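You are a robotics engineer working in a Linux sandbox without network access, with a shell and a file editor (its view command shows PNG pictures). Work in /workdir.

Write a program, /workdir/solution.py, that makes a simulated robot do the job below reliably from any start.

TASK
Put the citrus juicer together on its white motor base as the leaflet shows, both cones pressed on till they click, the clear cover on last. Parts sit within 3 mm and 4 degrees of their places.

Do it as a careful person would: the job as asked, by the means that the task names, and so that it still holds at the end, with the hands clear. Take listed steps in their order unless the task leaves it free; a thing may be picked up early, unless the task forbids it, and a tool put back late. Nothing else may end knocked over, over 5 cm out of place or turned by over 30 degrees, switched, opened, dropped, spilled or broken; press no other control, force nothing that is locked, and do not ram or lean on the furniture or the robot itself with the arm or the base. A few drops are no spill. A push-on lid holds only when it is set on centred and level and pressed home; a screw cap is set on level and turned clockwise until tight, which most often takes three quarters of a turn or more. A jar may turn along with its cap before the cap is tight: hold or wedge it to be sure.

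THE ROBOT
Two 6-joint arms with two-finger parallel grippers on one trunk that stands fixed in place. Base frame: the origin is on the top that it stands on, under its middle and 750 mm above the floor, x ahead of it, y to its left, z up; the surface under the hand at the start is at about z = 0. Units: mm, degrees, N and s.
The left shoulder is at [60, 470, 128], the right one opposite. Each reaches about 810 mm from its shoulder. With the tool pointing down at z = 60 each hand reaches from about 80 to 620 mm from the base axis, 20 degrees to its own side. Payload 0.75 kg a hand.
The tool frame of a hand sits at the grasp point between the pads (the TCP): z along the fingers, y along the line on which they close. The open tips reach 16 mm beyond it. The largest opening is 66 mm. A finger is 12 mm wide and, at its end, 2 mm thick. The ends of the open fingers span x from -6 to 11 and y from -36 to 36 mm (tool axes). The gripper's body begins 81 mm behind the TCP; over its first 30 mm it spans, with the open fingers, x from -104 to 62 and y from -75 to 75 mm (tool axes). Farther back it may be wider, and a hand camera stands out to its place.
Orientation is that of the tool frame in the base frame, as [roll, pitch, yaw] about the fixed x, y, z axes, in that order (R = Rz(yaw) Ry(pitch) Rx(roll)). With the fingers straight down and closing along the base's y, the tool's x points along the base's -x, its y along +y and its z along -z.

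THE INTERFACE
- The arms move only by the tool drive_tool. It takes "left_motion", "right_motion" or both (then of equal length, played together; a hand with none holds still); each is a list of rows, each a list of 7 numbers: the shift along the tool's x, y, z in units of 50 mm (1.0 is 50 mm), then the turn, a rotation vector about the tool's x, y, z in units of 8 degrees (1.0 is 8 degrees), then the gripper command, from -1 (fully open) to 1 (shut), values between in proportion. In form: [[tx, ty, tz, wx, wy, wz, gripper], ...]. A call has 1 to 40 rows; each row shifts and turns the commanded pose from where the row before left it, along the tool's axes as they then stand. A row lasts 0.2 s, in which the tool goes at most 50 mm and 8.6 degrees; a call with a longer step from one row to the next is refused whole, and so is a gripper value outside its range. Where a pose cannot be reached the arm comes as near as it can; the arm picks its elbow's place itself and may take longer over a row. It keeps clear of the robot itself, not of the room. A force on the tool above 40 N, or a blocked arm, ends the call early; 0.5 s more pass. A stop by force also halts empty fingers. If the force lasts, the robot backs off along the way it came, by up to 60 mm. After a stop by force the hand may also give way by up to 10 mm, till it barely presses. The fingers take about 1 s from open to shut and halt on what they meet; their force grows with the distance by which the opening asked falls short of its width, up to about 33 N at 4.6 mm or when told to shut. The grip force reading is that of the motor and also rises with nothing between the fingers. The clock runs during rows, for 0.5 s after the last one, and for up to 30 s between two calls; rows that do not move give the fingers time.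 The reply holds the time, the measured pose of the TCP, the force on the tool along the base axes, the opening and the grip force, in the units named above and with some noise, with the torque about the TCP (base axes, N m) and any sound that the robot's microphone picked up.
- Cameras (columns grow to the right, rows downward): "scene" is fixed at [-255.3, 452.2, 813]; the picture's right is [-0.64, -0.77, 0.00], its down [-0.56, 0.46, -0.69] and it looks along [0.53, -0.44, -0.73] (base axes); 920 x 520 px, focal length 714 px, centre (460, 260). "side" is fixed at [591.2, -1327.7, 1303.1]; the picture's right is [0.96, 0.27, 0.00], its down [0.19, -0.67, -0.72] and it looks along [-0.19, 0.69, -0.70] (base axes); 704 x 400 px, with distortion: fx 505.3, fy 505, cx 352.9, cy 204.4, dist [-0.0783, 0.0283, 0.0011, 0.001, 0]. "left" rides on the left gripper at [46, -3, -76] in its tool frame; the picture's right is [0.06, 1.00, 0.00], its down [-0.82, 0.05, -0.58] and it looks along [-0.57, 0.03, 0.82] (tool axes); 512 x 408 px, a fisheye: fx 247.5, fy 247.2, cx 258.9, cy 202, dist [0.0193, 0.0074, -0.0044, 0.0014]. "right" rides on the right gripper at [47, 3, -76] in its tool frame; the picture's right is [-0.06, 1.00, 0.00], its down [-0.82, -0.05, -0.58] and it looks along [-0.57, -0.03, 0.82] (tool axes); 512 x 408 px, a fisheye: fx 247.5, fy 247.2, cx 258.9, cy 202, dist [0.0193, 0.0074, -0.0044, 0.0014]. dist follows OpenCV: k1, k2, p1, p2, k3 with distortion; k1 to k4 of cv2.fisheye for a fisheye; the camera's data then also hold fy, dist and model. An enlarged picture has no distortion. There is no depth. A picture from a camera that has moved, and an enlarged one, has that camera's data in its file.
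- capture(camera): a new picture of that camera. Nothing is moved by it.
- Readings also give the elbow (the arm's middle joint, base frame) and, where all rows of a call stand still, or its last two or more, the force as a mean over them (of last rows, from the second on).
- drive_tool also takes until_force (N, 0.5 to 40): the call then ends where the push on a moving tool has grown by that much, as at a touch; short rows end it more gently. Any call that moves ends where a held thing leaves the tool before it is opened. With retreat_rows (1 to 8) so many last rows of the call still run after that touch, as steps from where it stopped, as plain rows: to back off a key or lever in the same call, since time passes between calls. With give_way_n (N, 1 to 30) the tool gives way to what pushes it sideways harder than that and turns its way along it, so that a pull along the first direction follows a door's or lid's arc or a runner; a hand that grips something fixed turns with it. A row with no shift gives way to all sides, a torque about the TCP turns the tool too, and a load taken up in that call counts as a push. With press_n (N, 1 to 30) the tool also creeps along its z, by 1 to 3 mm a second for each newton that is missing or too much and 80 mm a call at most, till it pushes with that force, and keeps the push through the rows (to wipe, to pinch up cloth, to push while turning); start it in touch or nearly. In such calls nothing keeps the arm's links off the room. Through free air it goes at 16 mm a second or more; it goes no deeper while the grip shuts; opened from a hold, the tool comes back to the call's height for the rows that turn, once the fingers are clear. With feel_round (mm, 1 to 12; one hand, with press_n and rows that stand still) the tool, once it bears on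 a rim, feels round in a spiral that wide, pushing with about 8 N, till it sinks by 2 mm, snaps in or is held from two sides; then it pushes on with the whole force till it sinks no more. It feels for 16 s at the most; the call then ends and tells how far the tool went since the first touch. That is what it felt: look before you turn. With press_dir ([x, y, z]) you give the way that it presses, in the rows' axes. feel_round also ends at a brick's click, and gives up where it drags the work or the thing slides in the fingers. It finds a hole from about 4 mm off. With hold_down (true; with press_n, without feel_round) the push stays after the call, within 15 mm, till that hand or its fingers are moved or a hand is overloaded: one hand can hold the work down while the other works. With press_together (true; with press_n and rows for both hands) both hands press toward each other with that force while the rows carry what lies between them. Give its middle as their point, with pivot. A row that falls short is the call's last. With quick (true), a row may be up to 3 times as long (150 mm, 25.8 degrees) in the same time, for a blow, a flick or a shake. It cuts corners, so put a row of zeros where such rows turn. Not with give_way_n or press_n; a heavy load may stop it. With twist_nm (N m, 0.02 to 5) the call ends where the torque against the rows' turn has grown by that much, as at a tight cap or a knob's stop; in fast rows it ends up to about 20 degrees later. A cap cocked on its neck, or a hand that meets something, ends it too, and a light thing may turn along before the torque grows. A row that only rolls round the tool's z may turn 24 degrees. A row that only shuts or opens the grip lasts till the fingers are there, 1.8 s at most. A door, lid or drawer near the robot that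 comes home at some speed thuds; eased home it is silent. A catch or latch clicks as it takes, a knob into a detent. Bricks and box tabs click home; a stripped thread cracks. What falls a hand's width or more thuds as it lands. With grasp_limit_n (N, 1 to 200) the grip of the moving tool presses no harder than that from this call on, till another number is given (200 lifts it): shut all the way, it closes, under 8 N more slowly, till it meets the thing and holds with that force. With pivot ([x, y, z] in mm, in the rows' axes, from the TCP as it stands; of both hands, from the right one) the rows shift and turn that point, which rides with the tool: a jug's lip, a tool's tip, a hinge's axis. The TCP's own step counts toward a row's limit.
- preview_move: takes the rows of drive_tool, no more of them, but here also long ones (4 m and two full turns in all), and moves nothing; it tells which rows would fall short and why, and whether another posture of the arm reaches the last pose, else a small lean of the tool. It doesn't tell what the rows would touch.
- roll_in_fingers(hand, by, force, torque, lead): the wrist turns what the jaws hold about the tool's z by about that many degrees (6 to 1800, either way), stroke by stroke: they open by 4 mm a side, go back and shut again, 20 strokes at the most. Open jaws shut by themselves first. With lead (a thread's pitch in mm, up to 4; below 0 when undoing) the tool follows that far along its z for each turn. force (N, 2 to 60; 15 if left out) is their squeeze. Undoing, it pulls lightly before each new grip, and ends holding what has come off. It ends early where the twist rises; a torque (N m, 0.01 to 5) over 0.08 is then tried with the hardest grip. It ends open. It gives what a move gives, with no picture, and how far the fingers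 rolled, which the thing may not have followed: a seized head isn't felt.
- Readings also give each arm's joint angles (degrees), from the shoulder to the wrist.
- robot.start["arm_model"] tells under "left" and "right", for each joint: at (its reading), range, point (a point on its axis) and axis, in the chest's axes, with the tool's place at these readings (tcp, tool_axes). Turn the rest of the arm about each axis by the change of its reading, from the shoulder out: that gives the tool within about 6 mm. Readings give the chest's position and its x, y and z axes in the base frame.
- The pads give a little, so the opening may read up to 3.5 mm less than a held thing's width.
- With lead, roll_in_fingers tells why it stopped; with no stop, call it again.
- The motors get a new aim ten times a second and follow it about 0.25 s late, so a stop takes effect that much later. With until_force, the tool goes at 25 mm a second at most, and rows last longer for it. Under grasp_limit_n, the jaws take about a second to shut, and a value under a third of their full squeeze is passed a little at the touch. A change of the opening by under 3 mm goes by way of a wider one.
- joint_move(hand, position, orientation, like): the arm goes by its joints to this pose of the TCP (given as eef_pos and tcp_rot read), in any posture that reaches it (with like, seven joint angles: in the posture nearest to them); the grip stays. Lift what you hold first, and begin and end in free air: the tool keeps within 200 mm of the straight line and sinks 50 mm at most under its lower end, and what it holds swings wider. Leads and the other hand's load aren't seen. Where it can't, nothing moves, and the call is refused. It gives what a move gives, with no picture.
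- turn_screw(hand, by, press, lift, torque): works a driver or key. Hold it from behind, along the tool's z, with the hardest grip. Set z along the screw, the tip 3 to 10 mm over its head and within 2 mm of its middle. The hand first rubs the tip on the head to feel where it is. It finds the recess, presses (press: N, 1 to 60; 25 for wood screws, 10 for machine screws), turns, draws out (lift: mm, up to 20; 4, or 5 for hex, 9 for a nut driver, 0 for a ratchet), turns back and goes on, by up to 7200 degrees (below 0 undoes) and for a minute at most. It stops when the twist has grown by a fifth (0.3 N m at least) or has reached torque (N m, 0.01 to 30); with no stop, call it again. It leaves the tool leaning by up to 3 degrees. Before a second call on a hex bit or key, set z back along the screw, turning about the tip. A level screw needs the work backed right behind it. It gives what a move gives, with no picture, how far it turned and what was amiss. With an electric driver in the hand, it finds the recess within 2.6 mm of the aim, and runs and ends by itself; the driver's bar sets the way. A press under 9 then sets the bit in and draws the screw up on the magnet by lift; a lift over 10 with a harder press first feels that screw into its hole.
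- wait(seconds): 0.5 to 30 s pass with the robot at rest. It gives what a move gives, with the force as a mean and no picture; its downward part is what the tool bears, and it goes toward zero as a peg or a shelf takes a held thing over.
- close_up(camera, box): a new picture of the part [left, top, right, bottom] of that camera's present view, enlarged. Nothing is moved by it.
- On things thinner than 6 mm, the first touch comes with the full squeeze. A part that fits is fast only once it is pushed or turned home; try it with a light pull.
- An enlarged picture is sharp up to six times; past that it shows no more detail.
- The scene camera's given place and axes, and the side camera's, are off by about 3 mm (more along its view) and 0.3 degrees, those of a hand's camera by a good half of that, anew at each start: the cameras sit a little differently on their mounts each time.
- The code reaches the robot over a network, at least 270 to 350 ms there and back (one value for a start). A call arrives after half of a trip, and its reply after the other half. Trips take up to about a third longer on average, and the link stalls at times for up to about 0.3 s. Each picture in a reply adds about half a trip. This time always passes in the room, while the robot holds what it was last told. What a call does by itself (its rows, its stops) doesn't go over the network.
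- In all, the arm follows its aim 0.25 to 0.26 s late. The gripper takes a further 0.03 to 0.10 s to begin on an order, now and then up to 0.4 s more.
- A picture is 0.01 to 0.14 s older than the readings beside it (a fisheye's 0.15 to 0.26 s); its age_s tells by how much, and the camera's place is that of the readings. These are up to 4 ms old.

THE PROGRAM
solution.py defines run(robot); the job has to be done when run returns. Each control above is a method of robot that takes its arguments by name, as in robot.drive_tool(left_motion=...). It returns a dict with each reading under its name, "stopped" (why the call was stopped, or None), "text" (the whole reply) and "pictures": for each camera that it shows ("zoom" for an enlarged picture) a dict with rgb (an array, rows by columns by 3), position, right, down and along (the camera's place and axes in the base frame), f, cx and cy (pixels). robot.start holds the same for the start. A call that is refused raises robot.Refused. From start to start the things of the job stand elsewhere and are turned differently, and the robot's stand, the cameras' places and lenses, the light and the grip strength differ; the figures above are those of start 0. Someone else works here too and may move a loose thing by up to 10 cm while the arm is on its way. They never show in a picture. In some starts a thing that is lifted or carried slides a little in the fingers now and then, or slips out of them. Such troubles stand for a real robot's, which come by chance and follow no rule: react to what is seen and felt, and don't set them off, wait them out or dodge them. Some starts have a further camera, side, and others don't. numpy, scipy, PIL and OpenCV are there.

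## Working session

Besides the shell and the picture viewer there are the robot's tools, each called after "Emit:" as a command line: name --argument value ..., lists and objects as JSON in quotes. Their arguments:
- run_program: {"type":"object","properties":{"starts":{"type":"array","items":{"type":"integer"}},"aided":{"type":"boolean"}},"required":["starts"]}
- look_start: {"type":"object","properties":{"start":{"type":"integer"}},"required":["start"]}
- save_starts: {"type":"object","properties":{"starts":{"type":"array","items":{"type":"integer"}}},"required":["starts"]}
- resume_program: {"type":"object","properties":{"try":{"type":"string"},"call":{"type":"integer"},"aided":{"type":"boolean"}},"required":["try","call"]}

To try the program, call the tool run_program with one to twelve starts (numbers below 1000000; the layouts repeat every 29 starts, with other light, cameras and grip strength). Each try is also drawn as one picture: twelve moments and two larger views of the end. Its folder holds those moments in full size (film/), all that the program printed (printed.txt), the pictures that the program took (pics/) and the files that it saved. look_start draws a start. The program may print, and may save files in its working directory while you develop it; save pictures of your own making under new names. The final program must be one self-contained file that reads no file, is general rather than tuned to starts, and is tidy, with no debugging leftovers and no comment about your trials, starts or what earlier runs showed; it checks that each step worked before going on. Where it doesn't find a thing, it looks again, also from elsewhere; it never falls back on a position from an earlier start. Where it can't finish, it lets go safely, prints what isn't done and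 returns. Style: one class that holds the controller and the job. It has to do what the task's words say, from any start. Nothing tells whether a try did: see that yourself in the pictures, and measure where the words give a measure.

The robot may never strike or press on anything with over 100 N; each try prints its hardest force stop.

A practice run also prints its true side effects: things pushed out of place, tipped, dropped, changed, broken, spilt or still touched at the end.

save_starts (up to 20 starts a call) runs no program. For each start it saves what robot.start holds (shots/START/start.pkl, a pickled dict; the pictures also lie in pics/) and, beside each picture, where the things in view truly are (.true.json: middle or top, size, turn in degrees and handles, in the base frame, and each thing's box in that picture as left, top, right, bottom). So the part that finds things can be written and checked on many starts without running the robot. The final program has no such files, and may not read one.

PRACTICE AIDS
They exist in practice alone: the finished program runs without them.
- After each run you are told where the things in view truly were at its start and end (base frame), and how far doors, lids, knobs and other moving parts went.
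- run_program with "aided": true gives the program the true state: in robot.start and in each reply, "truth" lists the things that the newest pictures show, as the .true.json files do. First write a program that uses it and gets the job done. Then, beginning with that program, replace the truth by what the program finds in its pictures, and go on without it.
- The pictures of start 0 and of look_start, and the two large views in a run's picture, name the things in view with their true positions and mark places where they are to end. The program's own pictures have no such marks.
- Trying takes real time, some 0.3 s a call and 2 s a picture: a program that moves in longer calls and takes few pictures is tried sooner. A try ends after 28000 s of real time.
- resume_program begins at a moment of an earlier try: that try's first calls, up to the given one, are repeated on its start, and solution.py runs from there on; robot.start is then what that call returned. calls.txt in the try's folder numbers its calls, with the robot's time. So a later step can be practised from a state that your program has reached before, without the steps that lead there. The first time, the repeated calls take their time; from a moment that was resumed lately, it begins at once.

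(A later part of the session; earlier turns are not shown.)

View /workdir/pics/m.png

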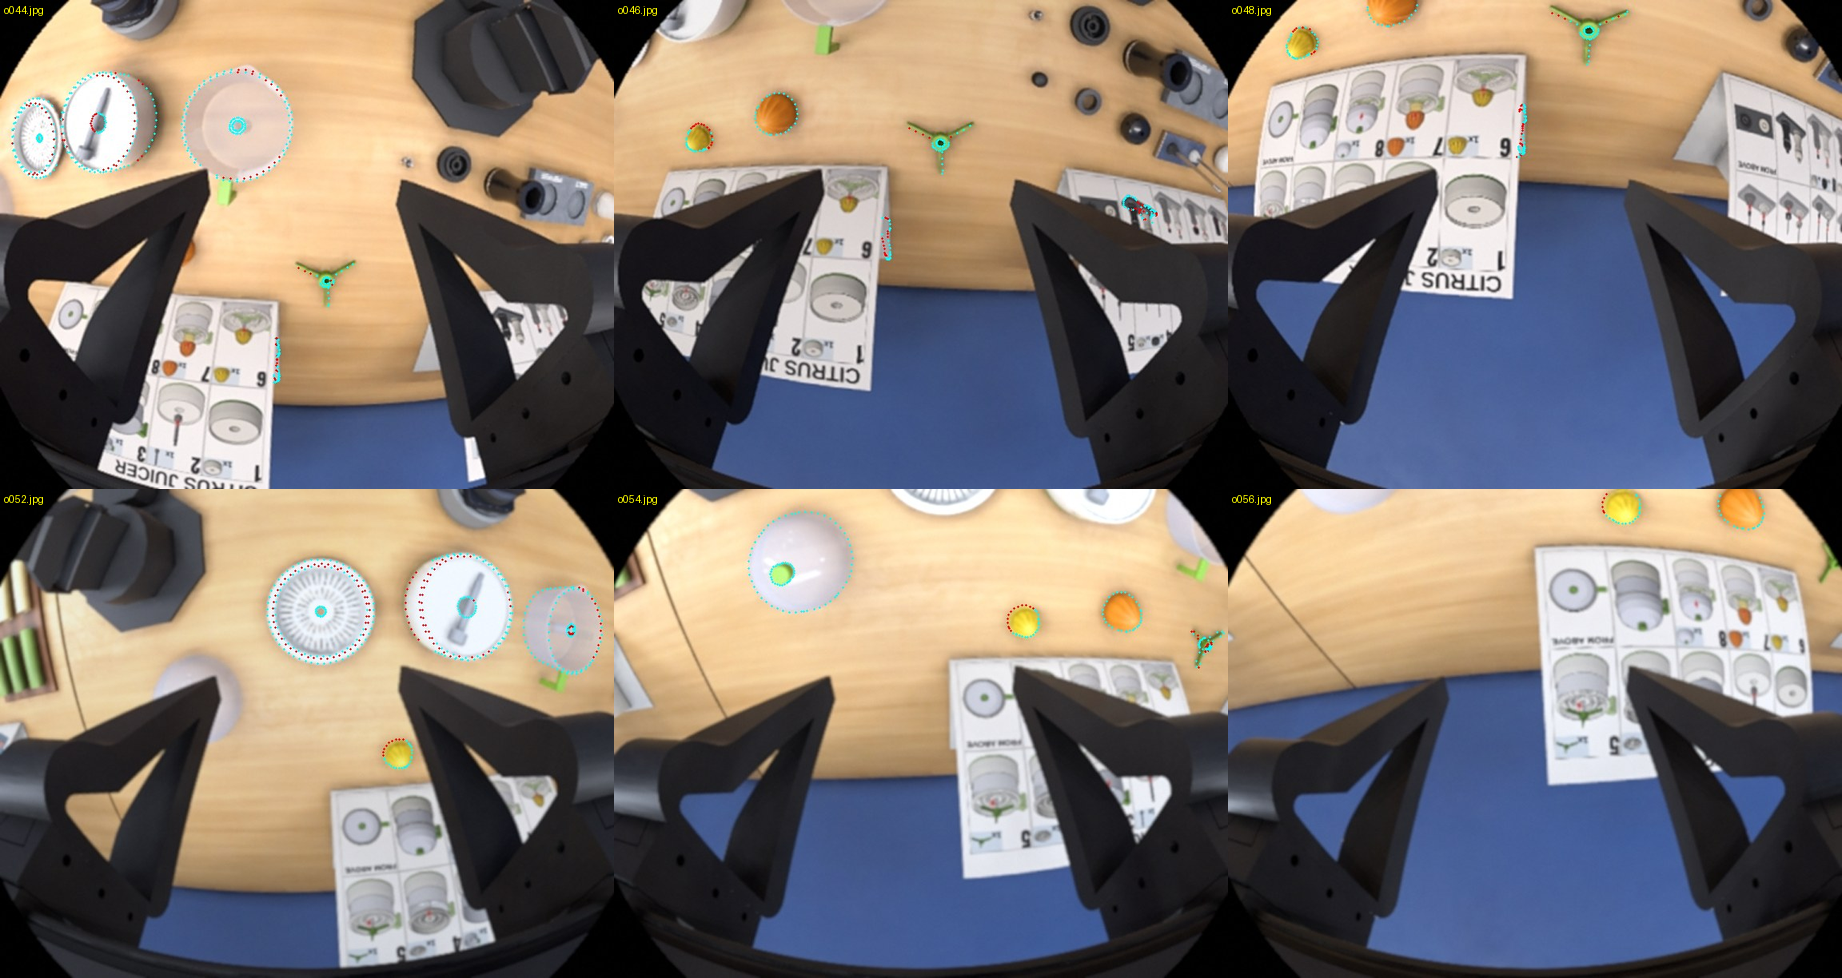

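```bash
cd /workdir && ls && wc -l src/*.py && cat solution.py
```

```text
bak
build.sh
dev
pics
runs
shots
solution.py
src
start0
  179 src/p0_head.py
   71 src/p1_kin.py
  145 src/p2_motion.py
  382 src/p3_vision.py
  144 src/p4_plan.py
  183 src/p5_search.py
  258 src/p6_job.py
    3 src/p9_tail.py
 1365 total
import sys,os; sys.path.insert(0,'/workdir/dev')
from harness import *
def run(robot):
    s=Dropper(robot); s.verbose=2
    k=int(os.getcwd().split('start')[-1].split('/')[0]) if 'start' in os.getcwd() else int(robot.start['left_eef_pos'][0]*10)
    print(os.getcwd())
    s.drops,s.until=[({'spindle':.45},'spindle'),({'spindle':.7},'spindle'),({'jug':.5,'strainer':.5},'strainer'),({'sweep':.8,'small cone':.5,'large cone':.5,'cover':.5},None)][k%4]
    print(s.drops); s.run()
```

```bash
cd /workdir && cat src/p0_head.py src/p1_kin.py src/p2_motion.py
```

```text
"""Puts the citrus juicer together on its motor base.

Each part is measured by fitting its outline to the pictures of the hand cameras. The same fits feed a Kalman
filter that learns how far the hands truly are from their readings. Lengths are in mm, angles in radians.
"""
import itertools
from types import SimpleNamespace as Bag

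import cv2
import numpy as np
from numpy.linalg import norm
from scipy.spatial.transform import Rotation

DEG = np.pi / 180
UP = np.array([0., 0., 1.])

# Colour cues: weights on log red, green and blue that rise where an edge is crossed in the given direction.
PALE, GREEN, YELLOW, ORANGE = (-1, 0, 1), (-.7, 1, -.3), (0, 1, -1), (1, 0, -1)
LIGHT, DARK, UNGREEN = (.6, .6, .6), (-.6, -.6, -.6), (.7, -1, .3)
INWARD, OUTWARD, UPWARD = (-1, 0), (1, 0), (0, 1)

# Tints: how a colour differs from the table's in log red over green, log blue over green and log green.
TINTS = Bag(white=(-.19, .3, .35), grey=(-.1, .25, -.4), clear=(-.09, .22, 0), green=(-.42, -.43, .05),
            yellow=(-.07, -.66, .15), orange=(.25, -.48, -.17))
CLIPPED = np.log(258)

# The parts are bodies of revolution. profile: (radius, height) from the bottom, round the outside, to the top;
# cues: what changes on entering the silhouette; rings: further edges as (radius, height, direction, cue);
# spot: a point that has the tint; seat: height of the part's bottom in the finished juicer; gates: heights at which
# it has to be centred on the way there; hold: (radius, height) of the fingertips on it; width: the opening then;
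# gape: the opening with which the fingers come.


def shaped(**features):
    return Bag(**{**dict(skip=(), rings=(), clear=False, clicks=False, lies=(), sure=.37, spokes=None), **features})


SHAPES = {
    'base': shaped(
        profile=[(0, 0), (68, 0), (68, 43), (65.9, 58), (62.9, 58), (62.9, 52), (12.9, 52), (12.9, 38), (0, 38)],
        cues=[PALE], skip=[1], tint=TINTS.white, spot=(35, 0, 52), radius=68, height=58, seat=0,
        rings=[(62.9, 58, OUTWARD, LIGHT), (65.9, 58, INWARD, LIGHT), (12.9, 52.2, OUTWARD, LIGHT),
               (68.1, 8.8, UPWARD, UNGREEN)]),
    'spindle': shaped(
        profile=[(0, 0), (11.3, 0), (11.3, 12.6), (5, 12.6), (5, 84), (3.8, 84), (3.8, 95.1), (2.3, 97), (0, 97)],
        cues=[PALE, DARK], tint=TINTS.grey, spot=(0, 0, 16), sure=.57, lies=[95],
        radius=12, height=97, seat=38, gates=[52], hold=(0, 62), width=9, gape=36),
    'jug': shaped(
        profile=[(0, 0), (61.4, 0), (64.9, 59.6), (0, 59.6)], cues=[PALE], clear=True,
        rings=[(9.55, 47.5, INWARD, LIGHT), (6.1, 47.5, OUTWARD, LIGHT), (61.95, 59.6, OUTWARD, LIGHT)],
        body=[(0, 0), (61.4, 0), (65, 30), (65, 60), (62, 60), (58.5, 3), (9.5, 3), (9.5, 47.5), (0, 47.5)],
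        tint=TINTS.clear, spot=(30, 0, 3), spokes=([180], 70, 90, 58),
        radius=65, height=60, seat=52, gates=[135, 122, 58], hold=(0, 28), width=18.5, gape=44),
    'strainer': shaped(
        profile=[(6.4, 0), (60, 0), (60, 12), (67.5, 12.2), (67.5, 16), (60.3, 16), (60.3, 22), (57.4, 22),
                 (57.4, 4.2), (6.4, 4.2)], cues=[PALE], skip=[0, 1, 9], tint=TINTS.white, spot=(12, 0, 4),
        rings=[(57.4, 22, OUTWARD, LIGHT), (60.3, 22, INWARD, LIGHT), (6.4, 4.3, OUTWARD, LIGHT)],
        radius=68, height=22, seat=99.7, gates=[135, 122, 112], hold=(62.5, 8.5), width=10, gape=26),
    'sweep': shaped(
        profile=[(5.6, 0), (11, 0), (11, 15), (5.6, 15)], cues=[GREEN], skip=[0, 3], blades=(11, 51, 1.5, 9.5),
        rings=[(5.6, 15, OUTWARD, LIGHT, GREEN)], tint=TINTS.green, spot=(8.5, 0, 15),
        spokes=([0, 120, 240], 18, 46, 6),
        radius=51, height=15, seat=104, gates=[135, 122], hold=(36, 4.2), width=2, gape=20),
    'small cone': shaped(
        profile=[(0, 0), (23, 0), (23, 2.6), (20, 2.6), (20, 12.5), (16.8, 21), (12.4, 27.4), (8, 31.2), (3, 34),
                 (0, 34)], cues=[YELLOW], tint=TINTS.yellow, spot=(0, 0, 20), clicks=True, lies=[115],
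        radius=23, height=34, seat=122, gates=[135], hold=(0, 6.5), width=38.5, gape=60),
    'large cone': shaped(
        profile=[(0, 0), (29, 0), (29, 11), (25.3, 24.6), (21.7, 31.7), (15.9, 39.1), (7, 46), (3, 48), (0, 48)],
        cues=[ORANGE], tint=TINTS.orange, spot=(0, 0, 28), clicks=True, lies=[120],
        radius=29, height=48, seat=124.7, gates=[138, 134], hold=(0, 4.5), width=55, gape=66),
    'cover': shaped(
        profile=[(0, 0), (65, 0), (64.5, 23.4), (57.5, 45.6), (49, 52.5), (30, 60.5), (11, 64), (0, 64)],
        cues=[PALE], clear=True, knob=[(0, 64), (11, 64.2), (12, 78), (10.5, 80), (0, 80)],
        tint=TINTS.green, spot=(0, 0, 76), sure=.48,
        radius=65, height=80, seat=115.7, gates=[122], hold=(0, 67), width=22, gape=46),
}
ORDER = list(SHAPES)
HOVER = 18
LEAFLET = np.array([(-210, 0, 0), (210, 0, 0), (210, 153, 265), (-210, 153, 265)], float)

# The hand, in tool axes; a finger's y counts from half the opening.
FINGERTIP = np.array([3.8, 0, 16])
FINGER_EDGE = np.array([(-14.3, 3.66, -20), (-1.14, 0, 16), (8.78, 0, 16), (8.78, 1.53, 16), (11.83, 9.11, 0)])
FINGER_HULL = np.array([(-1.2, 0, 16), (8.8, 0, 16), (8.8, 1.6, 16), (-1.2, 1.6, 16), (-26, 7, -52), (20, 7, -45),
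                        (22, 36, -45), (-26, 36, -52)])

# The six joints of an arm: their places in the readings, half the band in which friction holds them still,
# their stiffness in N mm a radian, and the spread of their steady and of their posture-bound reading errors.
JOINTS = [0, 1, 3, 4, 5, 6]
PLAY = np.array([.15, .95, .36, .2, .26, .17]) * DEG
STIFFNESS = np.array([43, 265, 227, 10.4, 37, 10.4]) * 1000
STEADY_ERROR = np.array([1.2, .7, .7, 2.5, 1.2, 3]) * DEG
POSTURE_ERROR = np.array([.04, .05, .06, .15, .12, .3]) * DEG


def turn(vector):
    return cv2.Rodrigues(np.asarray(vector, float))[0]


def unturn(rotation):
    return Rotation.from_matrix(rotation).as_rotvec()


def frame(position=(0, 0, 0), rotation=np.eye(3)):
    pose = np.eye(4)
    pose[:3, :3], pose[:3, 3] = rotation, position
    return pose


def frames(positions, turns):
    poses = np.tile(np.eye(4), (len(positions), 1, 1))
    poses[:, :3, 3], poses[:, :3, :3] = positions, Rotation.from_rotvec(turns).as_matrix()
    return poses


def yawed(angle):
    return frame(rotation=turn(angle * UP))


def invert(pose):
    return frame(-pose[:3, :3].T @ pose[:3, 3], pose[:3, :3].T)


def apply(pose, points):
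    return np.asarray(points, float) @ pose[:3, :3].T + pose[:3, 3]


def moved(pose, step):
    """The pose shifted by step[:3] and turned about its own origin by step[3:], both in base axes."""
    return frame(pose[:3, 3] + step[:3], turn(step[3:]) @ pose[:3, :3])


def between(start, end):
    return np.r_[end[:3, 3] - start[:3, 3], unturn(end[:3, :3] @ start[:3, :3].T)]


def raised(pose, height):
    return frame(height * UP) @ pose


def unit(vectors):
    return vectors / (norm(vectors, axis=-1, keepdims=True) + 1e-12)


def dot(a, b):
    return np.sum(a * b, axis=-1)


def spread(across, height, tilt, spin):
    """The variances of a pose, from its spreads in mm and degrees."""
    return np.diag(np.array([across, across, height, tilt * DEG, tilt * DEG, spin * DEG]) ** 2)


def hand_pose(tip, heading, lean):
    """The tool pose with the fingertips at tip, the fingers pointing down and leaning towards the heading."""
    rotation = turn(heading * UP) @ turn((0, np.pi - lean, 0))
    return frame(tip - rotation @ FINGERTIP, rotation)


class Juicer:
    """The controller of both arms and the job that they do."""

    Trouble = RuntimeError

    def __init__(self, robot):
        self.robot = robot
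        self.arms = [self.describe_arm(name, 18 * i) for i, name in enumerate(('left', 'right'))]
        self.parts = {name: Bag(name=name, shape=shape, pose=None, origin=None, seated=name == 'base', presses=0,
                                slot=slice(36 + 6 * i, 42 + 6 * i)) for i, (name, shape) in enumerate(SHAPES.items())}
        mount_error = np.r_[2, 2, 3, [.15 * DEG] * 3]
        self.doubt = np.diag(np.r_[np.tile(np.r_[STEADY_ERROR, POSTURE_ERROR, mount_error], 2), np.ones(48)] ** 2)
        self.leaflet = None
        self.surveys = 0
        self.troubles = (RuntimeError, ValueError, robot.Refused)
        self.heard = ''
        self.solids = {}
        self.fields = {}

    # ---------------------------------------------------------------- kinematics

    def describe_arm(self, name, slot):
        start = self.robot.start
        model = start['arm_model'][name]
        shoulder, elbow, wrist = np.array(model['point'])[[1, 3, 5]]
        arm = Bag(name=name, slot=slot, side=np.sign(model['axis'][0][2]), shoulder=shoulder + start['chest position'],
                  upper=norm(elbow - shoulder), fore=norm(wrist - elbow), hand=norm(model['tcp'] - wrist),
                  bend=model['at'][3] * DEG - np.arccos(unit(elbow - shoulder) @ unit(wrist - elbow)),
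                  limits=np.array(model['range'])[JOINTS].T * DEG, steady=np.zeros(6), posture=np.zeros(6),
                  bias=np.zeros(6), way=np.zeros(6), command=None, grip=-1., held=None, grasp=None,
                  calibrated=False, table=np.log([202., 162, 116]))
        self.read(arm, start)
        arm.lens, arm.last_look = self.view(start['pictures'][name]), arm.q
        arm.mount = arm.given_mount = invert(self.forward(arm, arm.q)[0]) @ arm.lens.pose
        return arm

    @staticmethod
    def forward(arm, q):
        """The tool pose at these joint angles, with each joint's axis and a point on it."""
        waist = turn((0, 0, arm.side * q[0]))
        elbow = arm.shoulder + arm.upper * (waist @ turn((0, q[1] + arm.bend, 0)))[:, 2]
        fore = waist @ turn((0, q[1] + q[2], 0))
        wrist = elbow + arm.fore * fore[:, 2]
        rolled = fore @ turn((0, 0, arm.side * q[3]))
        tool = rolled @ turn((0, q[4], 0)) @ turn((0, 0, arm.side * q[5]))
        axes = [arm.side * UP, waist[:, 1], waist[:, 1], arm.side * fore[:, 2], rolled[:, 1], arm.side * tool[:, 2]]
        points = [arm.shoulder, arm.shoulder, elbow, wrist, wrist, wrist]
        return frame(wrist + arm.hand * tool[:, 2], tool), np.array(axes), np.array(points)

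    @staticmethod
    def backward(arm, pose):
        """The joint angles for a tool pose; out of reach the arm is stretched towards it."""
        x, y, z = pose[:3, 3] - arm.hand * pose[:3, 2] - arm.shoulder
        cosine = (x * x + y * y + z * z - arm.upper ** 2 - arm.fore ** 2) / (2 * arm.upper * arm.fore)
        fold = np.arccos(np.clip(cosine, -1, 1))
        tilt = np.arctan2(np.hypot(x, y), z) - np.arctan2(arm.fore * np.sin(fold), arm.upper + arm.fore * np.cos(fold))
        waist = np.arctan2(y, x)
        rest = (turn((0, 0, waist)) @ turn((0, tilt + fold, 0))).T @ pose[:3, :3]
        return np.array([arm.side * waist, tilt - arm.bend, fold + arm.bend,
                         arm.side * np.arctan2(rest[1, 2], rest[0, 2]), np.arccos(np.clip(rest[2, 2], -1, 1)),
                         arm.side * np.arctan2(rest[2, 1], -rest[2, 0])])

    def jacobian(self, arm, q, point):
        _, axes, points = self.forward(arm, q)
        return np.vstack([np.cross(axes, point - points).T, axes.T])

    def tool(self, arm, q=None):
        """Where the tool truly is at these readings, or at the present ones."""
        return self.forward(arm, (arm.q if q is None else q) + arm.steady + arm.posture)[0]

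    def joints_for(self, arm, pose):
        return self.backward(arm, pose) - arm.steady - arm.posture

    @staticmethod
    def freedom(arm, q):
        """How far these joint angles are from a limit, a stretched elbow or a straight wrist."""
        return min(np.min(q - arm.limits[0]) - 3 * DEG, np.min(arm.limits[1] - q) - 3 * DEG,
                   q[2] - arm.bend - 22 * DEG, 150 * DEG - q[2], q[4] - 14 * DEG, 110 * DEG - abs(q[3]))

    def read(self, arm, reply):
        """Takes over the readings; the pose refines the coarser joint angles."""
        q = np.array(reply[arm.name + '_joint angles'])[JOINTS] * DEG
        rotation = Rotation.from_euler('xyz', reply[arm.name + '_tcp_rot'], degrees=True).as_matrix()
        pose = frame(reply[arm.name + '_eef_pos'], rotation)
        weights = 1 / np.repeat([.1, .05 * DEG], 3)
        system = np.vstack([self.jacobian(arm, q, pose[:3, 3]) * weights[:, None], np.eye(6) / (.04 * DEG)])
        miss = between(self.forward(arm, q)[0], pose) * weights
        arm.q = q + np.linalg.lstsq(system, np.r_[miss, np.zeros(6)], rcond=None)[0]
        arm.opening = reply[arm.name + '_opening']

    # ---------------------------------------------------------------- motion

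    def call(self, control, **arguments):
        reply = getattr(self.robot, control)(**arguments)
        for arm in self.arms:
            if arm.name + '_joint angles' in reply:
                self.read(arm, reply)
        self.heard += reply['text']
        return reply

    def rest_command(self, arm, q):
        """The command that holds the joints at q, in the middle of their friction bands."""
        tool, axes, points = self.forward(arm, q)
        lever = np.cross(axes[1], (points[2] + points[3] + 1.3 * tool[:3, 3]) / 3.3 - points[1])[2]
        return q + arm.bias + np.array([0, lever / 370, -.36, 0, -.05, 0]) * DEG

    def anchor(self, arm):
        """Makes the robot's commanded pose known again, without moving the arm."""
        arm.command = self.rest_command(arm, arm.q)
        arm.way = np.zeros(6)
        pose = self.forward(arm, arm.command)[0]
        try:
            self.call('joint_move', hand=arm.name, position=pose[:3, 3].tolist(),
                      orientation=Rotation.from_matrix(pose[:3, :3]).as_euler('xyz', degrees=True).tolist(),
                      like=np.insert(arm.q / DEG, 2, 0).tolist())
        except self.robot.Refused:
            arm.command = arm.q

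    def drive(self, arm, commands, still=0):
        """Sends joint commands as rows of tool steps; a stop raises Trouble."""
        rows, pose = [], self.forward(arm, arm.command)[0]
        for command in commands:
            span = between(pose, self.forward(arm, command)[0])
            count = int(max(norm(span[:3]) / 42, norm(span[3:]) / (7 * DEG))) + 1
            for q in np.linspace(arm.command, command, count + 1)[1:]:
                before, pose = pose, self.forward(arm, q)[0]
                step = invert(before) @ pose
                rows.append([*(step[:3, 3] / 50).tolist(), *(unturn(step[:3, :3]) / (8 * DEG)).tolist(), arm.grip])
            arm.command = command
        rows += [[0.] * 6 + [arm.grip]] * still
        for first in range(0, len(rows), 40):
            stopped = self.call('drive_tool', **{arm.name + '_motion': rows[first:first + 40]})['stopped']
            if stopped:
                self.anchor(arm)
                raise self.Trouble(f'the {arm.name} arm was stopped ({stopped})')

    def follow(self, arm, path, still=0):
        """Leads the joints through these angles, each pushed to the edge of its friction band, and learns the rest."""
        commands, last = [], arm.q
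        for q in path:
            moving = np.abs(q - last) > 1e-6
            arm.way = np.where(moving, np.sign(q - last), arm.way * np.maximum(1 - .25 * DEG / PLAY, 0) ** (
                np.abs(arm.way) == 1))
            commands.append(self.rest_command(arm, q) + arm.way * PLAY)
            last = q
        self.drive(arm, commands, still)
        arm.bias = np.clip(arm.bias + .6 * (last - arm.q), -.6 * DEG, .6 * DEG)

    @staticmethod
    def eased(count):
        share = np.linspace(0, 1, int(count) + 1)[1:]
        return share * share * (3 - 2 * share)

    def glide(self, arm, goal, speed=100, still=0):
        """Moves the tool in a straight line."""
        start = self.tool(arm)
        span = between(start, goal)
        count = 2 + 6 * max(norm(span[:3]) / speed, norm(span[3:]) / (25 * DEG))
        path = [self.joints_for(arm, moved(start, span * share)) for share in self.eased(count)]
        if min(self.freedom(arm, q) for q in path[len(path) // 2:]) < -10 * DEG:
            raise self.Trouble(f'the {arm.name} arm cannot reach that far')
        self.follow(arm, path, still)

    def swing(self, arm, stations, speed=170, still=0):
        """Moves the joints evenly from station to station."""
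        path, start = [], arm.q
        for end in stations:
            span = between(self.tool(arm, start), self.tool(arm, end))
            count = 2 + 6 * max(norm(span[:3]) / speed, max(norm(span[3:]), np.abs(end - start).max()) / (35 * DEG))
            path += [start + (end - start) * share for share in self.eased(count)]
            start = end
        self.follow(arm, path, still)

    def miss(self, arm, goal, point):
        """What is left to do to bring a point of the tool to where the goal pose has it."""
        return between(self.tool(arm) @ frame(point), goal @ frame(point))

    def nudge(self, arm, goal, point, height_weight=.6):
        """One small correction. Joints start with a jerk, so those that would add little are left at rest."""
        weights = np.array([1, 1, height_weight, .8 / DEG, .8 / DEG, .25 / DEG])
        miss = self.miss(arm, goal, point) * weights
        system = self.jacobian(arm, arm.q + arm.steady, apply(self.tool(arm), point)) * weights[:, None]
        start_cost = np.array([.45, .3, .3, .12, .15, .1]) ** 2
        reverse_cost = np.array([.3, 1.5, .4, .1, .1, .1]) ** 2
        options = []
        for free in itertools.product((0, 1), repeat=6):
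            step = np.linalg.lstsq(system * free, miss, rcond=1e-6)[0] * free
            cost = norm(system @ step - miss) ** 2 + start_cost @ free + reverse_cost @ (step * arm.way < 0)
            options.append((cost, step))
        step = min(options, key=lambda option: option[0])[1]
        count = 1 + int(norm(self.miss(arm, goal, point)[:3]) / 3)
        self.follow(arm, [arm.q + step * (i + 1) / count for i in range(count)], still=1)

    def settle(self, arm, goal, point=FINGERTIP, across=.6, height=1.2):
        """Corrects until a point of the tool is this near to its goal."""
        for _ in range(8):
            miss = self.miss(arm, goal, point)
            if norm(miss[:2]) < across and abs(miss[2]) < height and norm(miss[3:5]) < .8 * DEG:
                break
            self.nudge(arm, goal, point)

    def lower(self, arm, goal, point=FINGERTIP, stride=5., across=1.):
        """Goes down to the goal in corrected strides. Returns the height that is left where something is in the way."""
        bias, stalls = arm.bias, 0
        left = -self.miss(arm, goal, point)[2]
        for _ in range(int(3 * left / stride) + 8):
            if left < .5 or stalls == 3 or arm.held and self.clicked():
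                break
            off = norm(self.miss(arm, goal, point)[:2]) > across
            asked = min(left, stride / 3 if off else stride)
            self.nudge(arm, raised(goal, left - asked), point, height_weight=1.)
            before, left = left, -self.miss(arm, goal, point)[2]
            stalls = stalls + 1 if before - left < .3 * asked else 0
            bias = arm.bias if stalls == 0 else bias
        arm.bias = bias
        return left

    def clicked(self):
        return 'snap' in self.heard or 'click' in self.heard

    def press(self, arm, force):
        """Pushes straight down with the fingertips, by the stiffness of the joints, and eases off again."""
        torques = -force * self.jacobian(arm, arm.q + arm.steady, apply(self.tool(arm), FINGERTIP))[2]
        strain = torques / STIFFNESS
        loaded = self.rest_command(arm, arm.q) + strain + np.clip(strain, -PLAY, PLAY)
        self.drive(arm, np.linspace(arm.command, loaded, 6)[1:], still=2)
        self.drive(arm, np.linspace(arm.command, self.rest_command(arm, arm.q), 3)[1:])
        arm.way = np.zeros(6)

    def set_opening(self, arm, opening):
        grip = float(np.clip(1 - opening / 33, -1, 1))
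        if grip != arm.grip or abs(arm.opening - opening) > 3:
            arm.grip = grip
            self.drive(arm, [], still=3)
```

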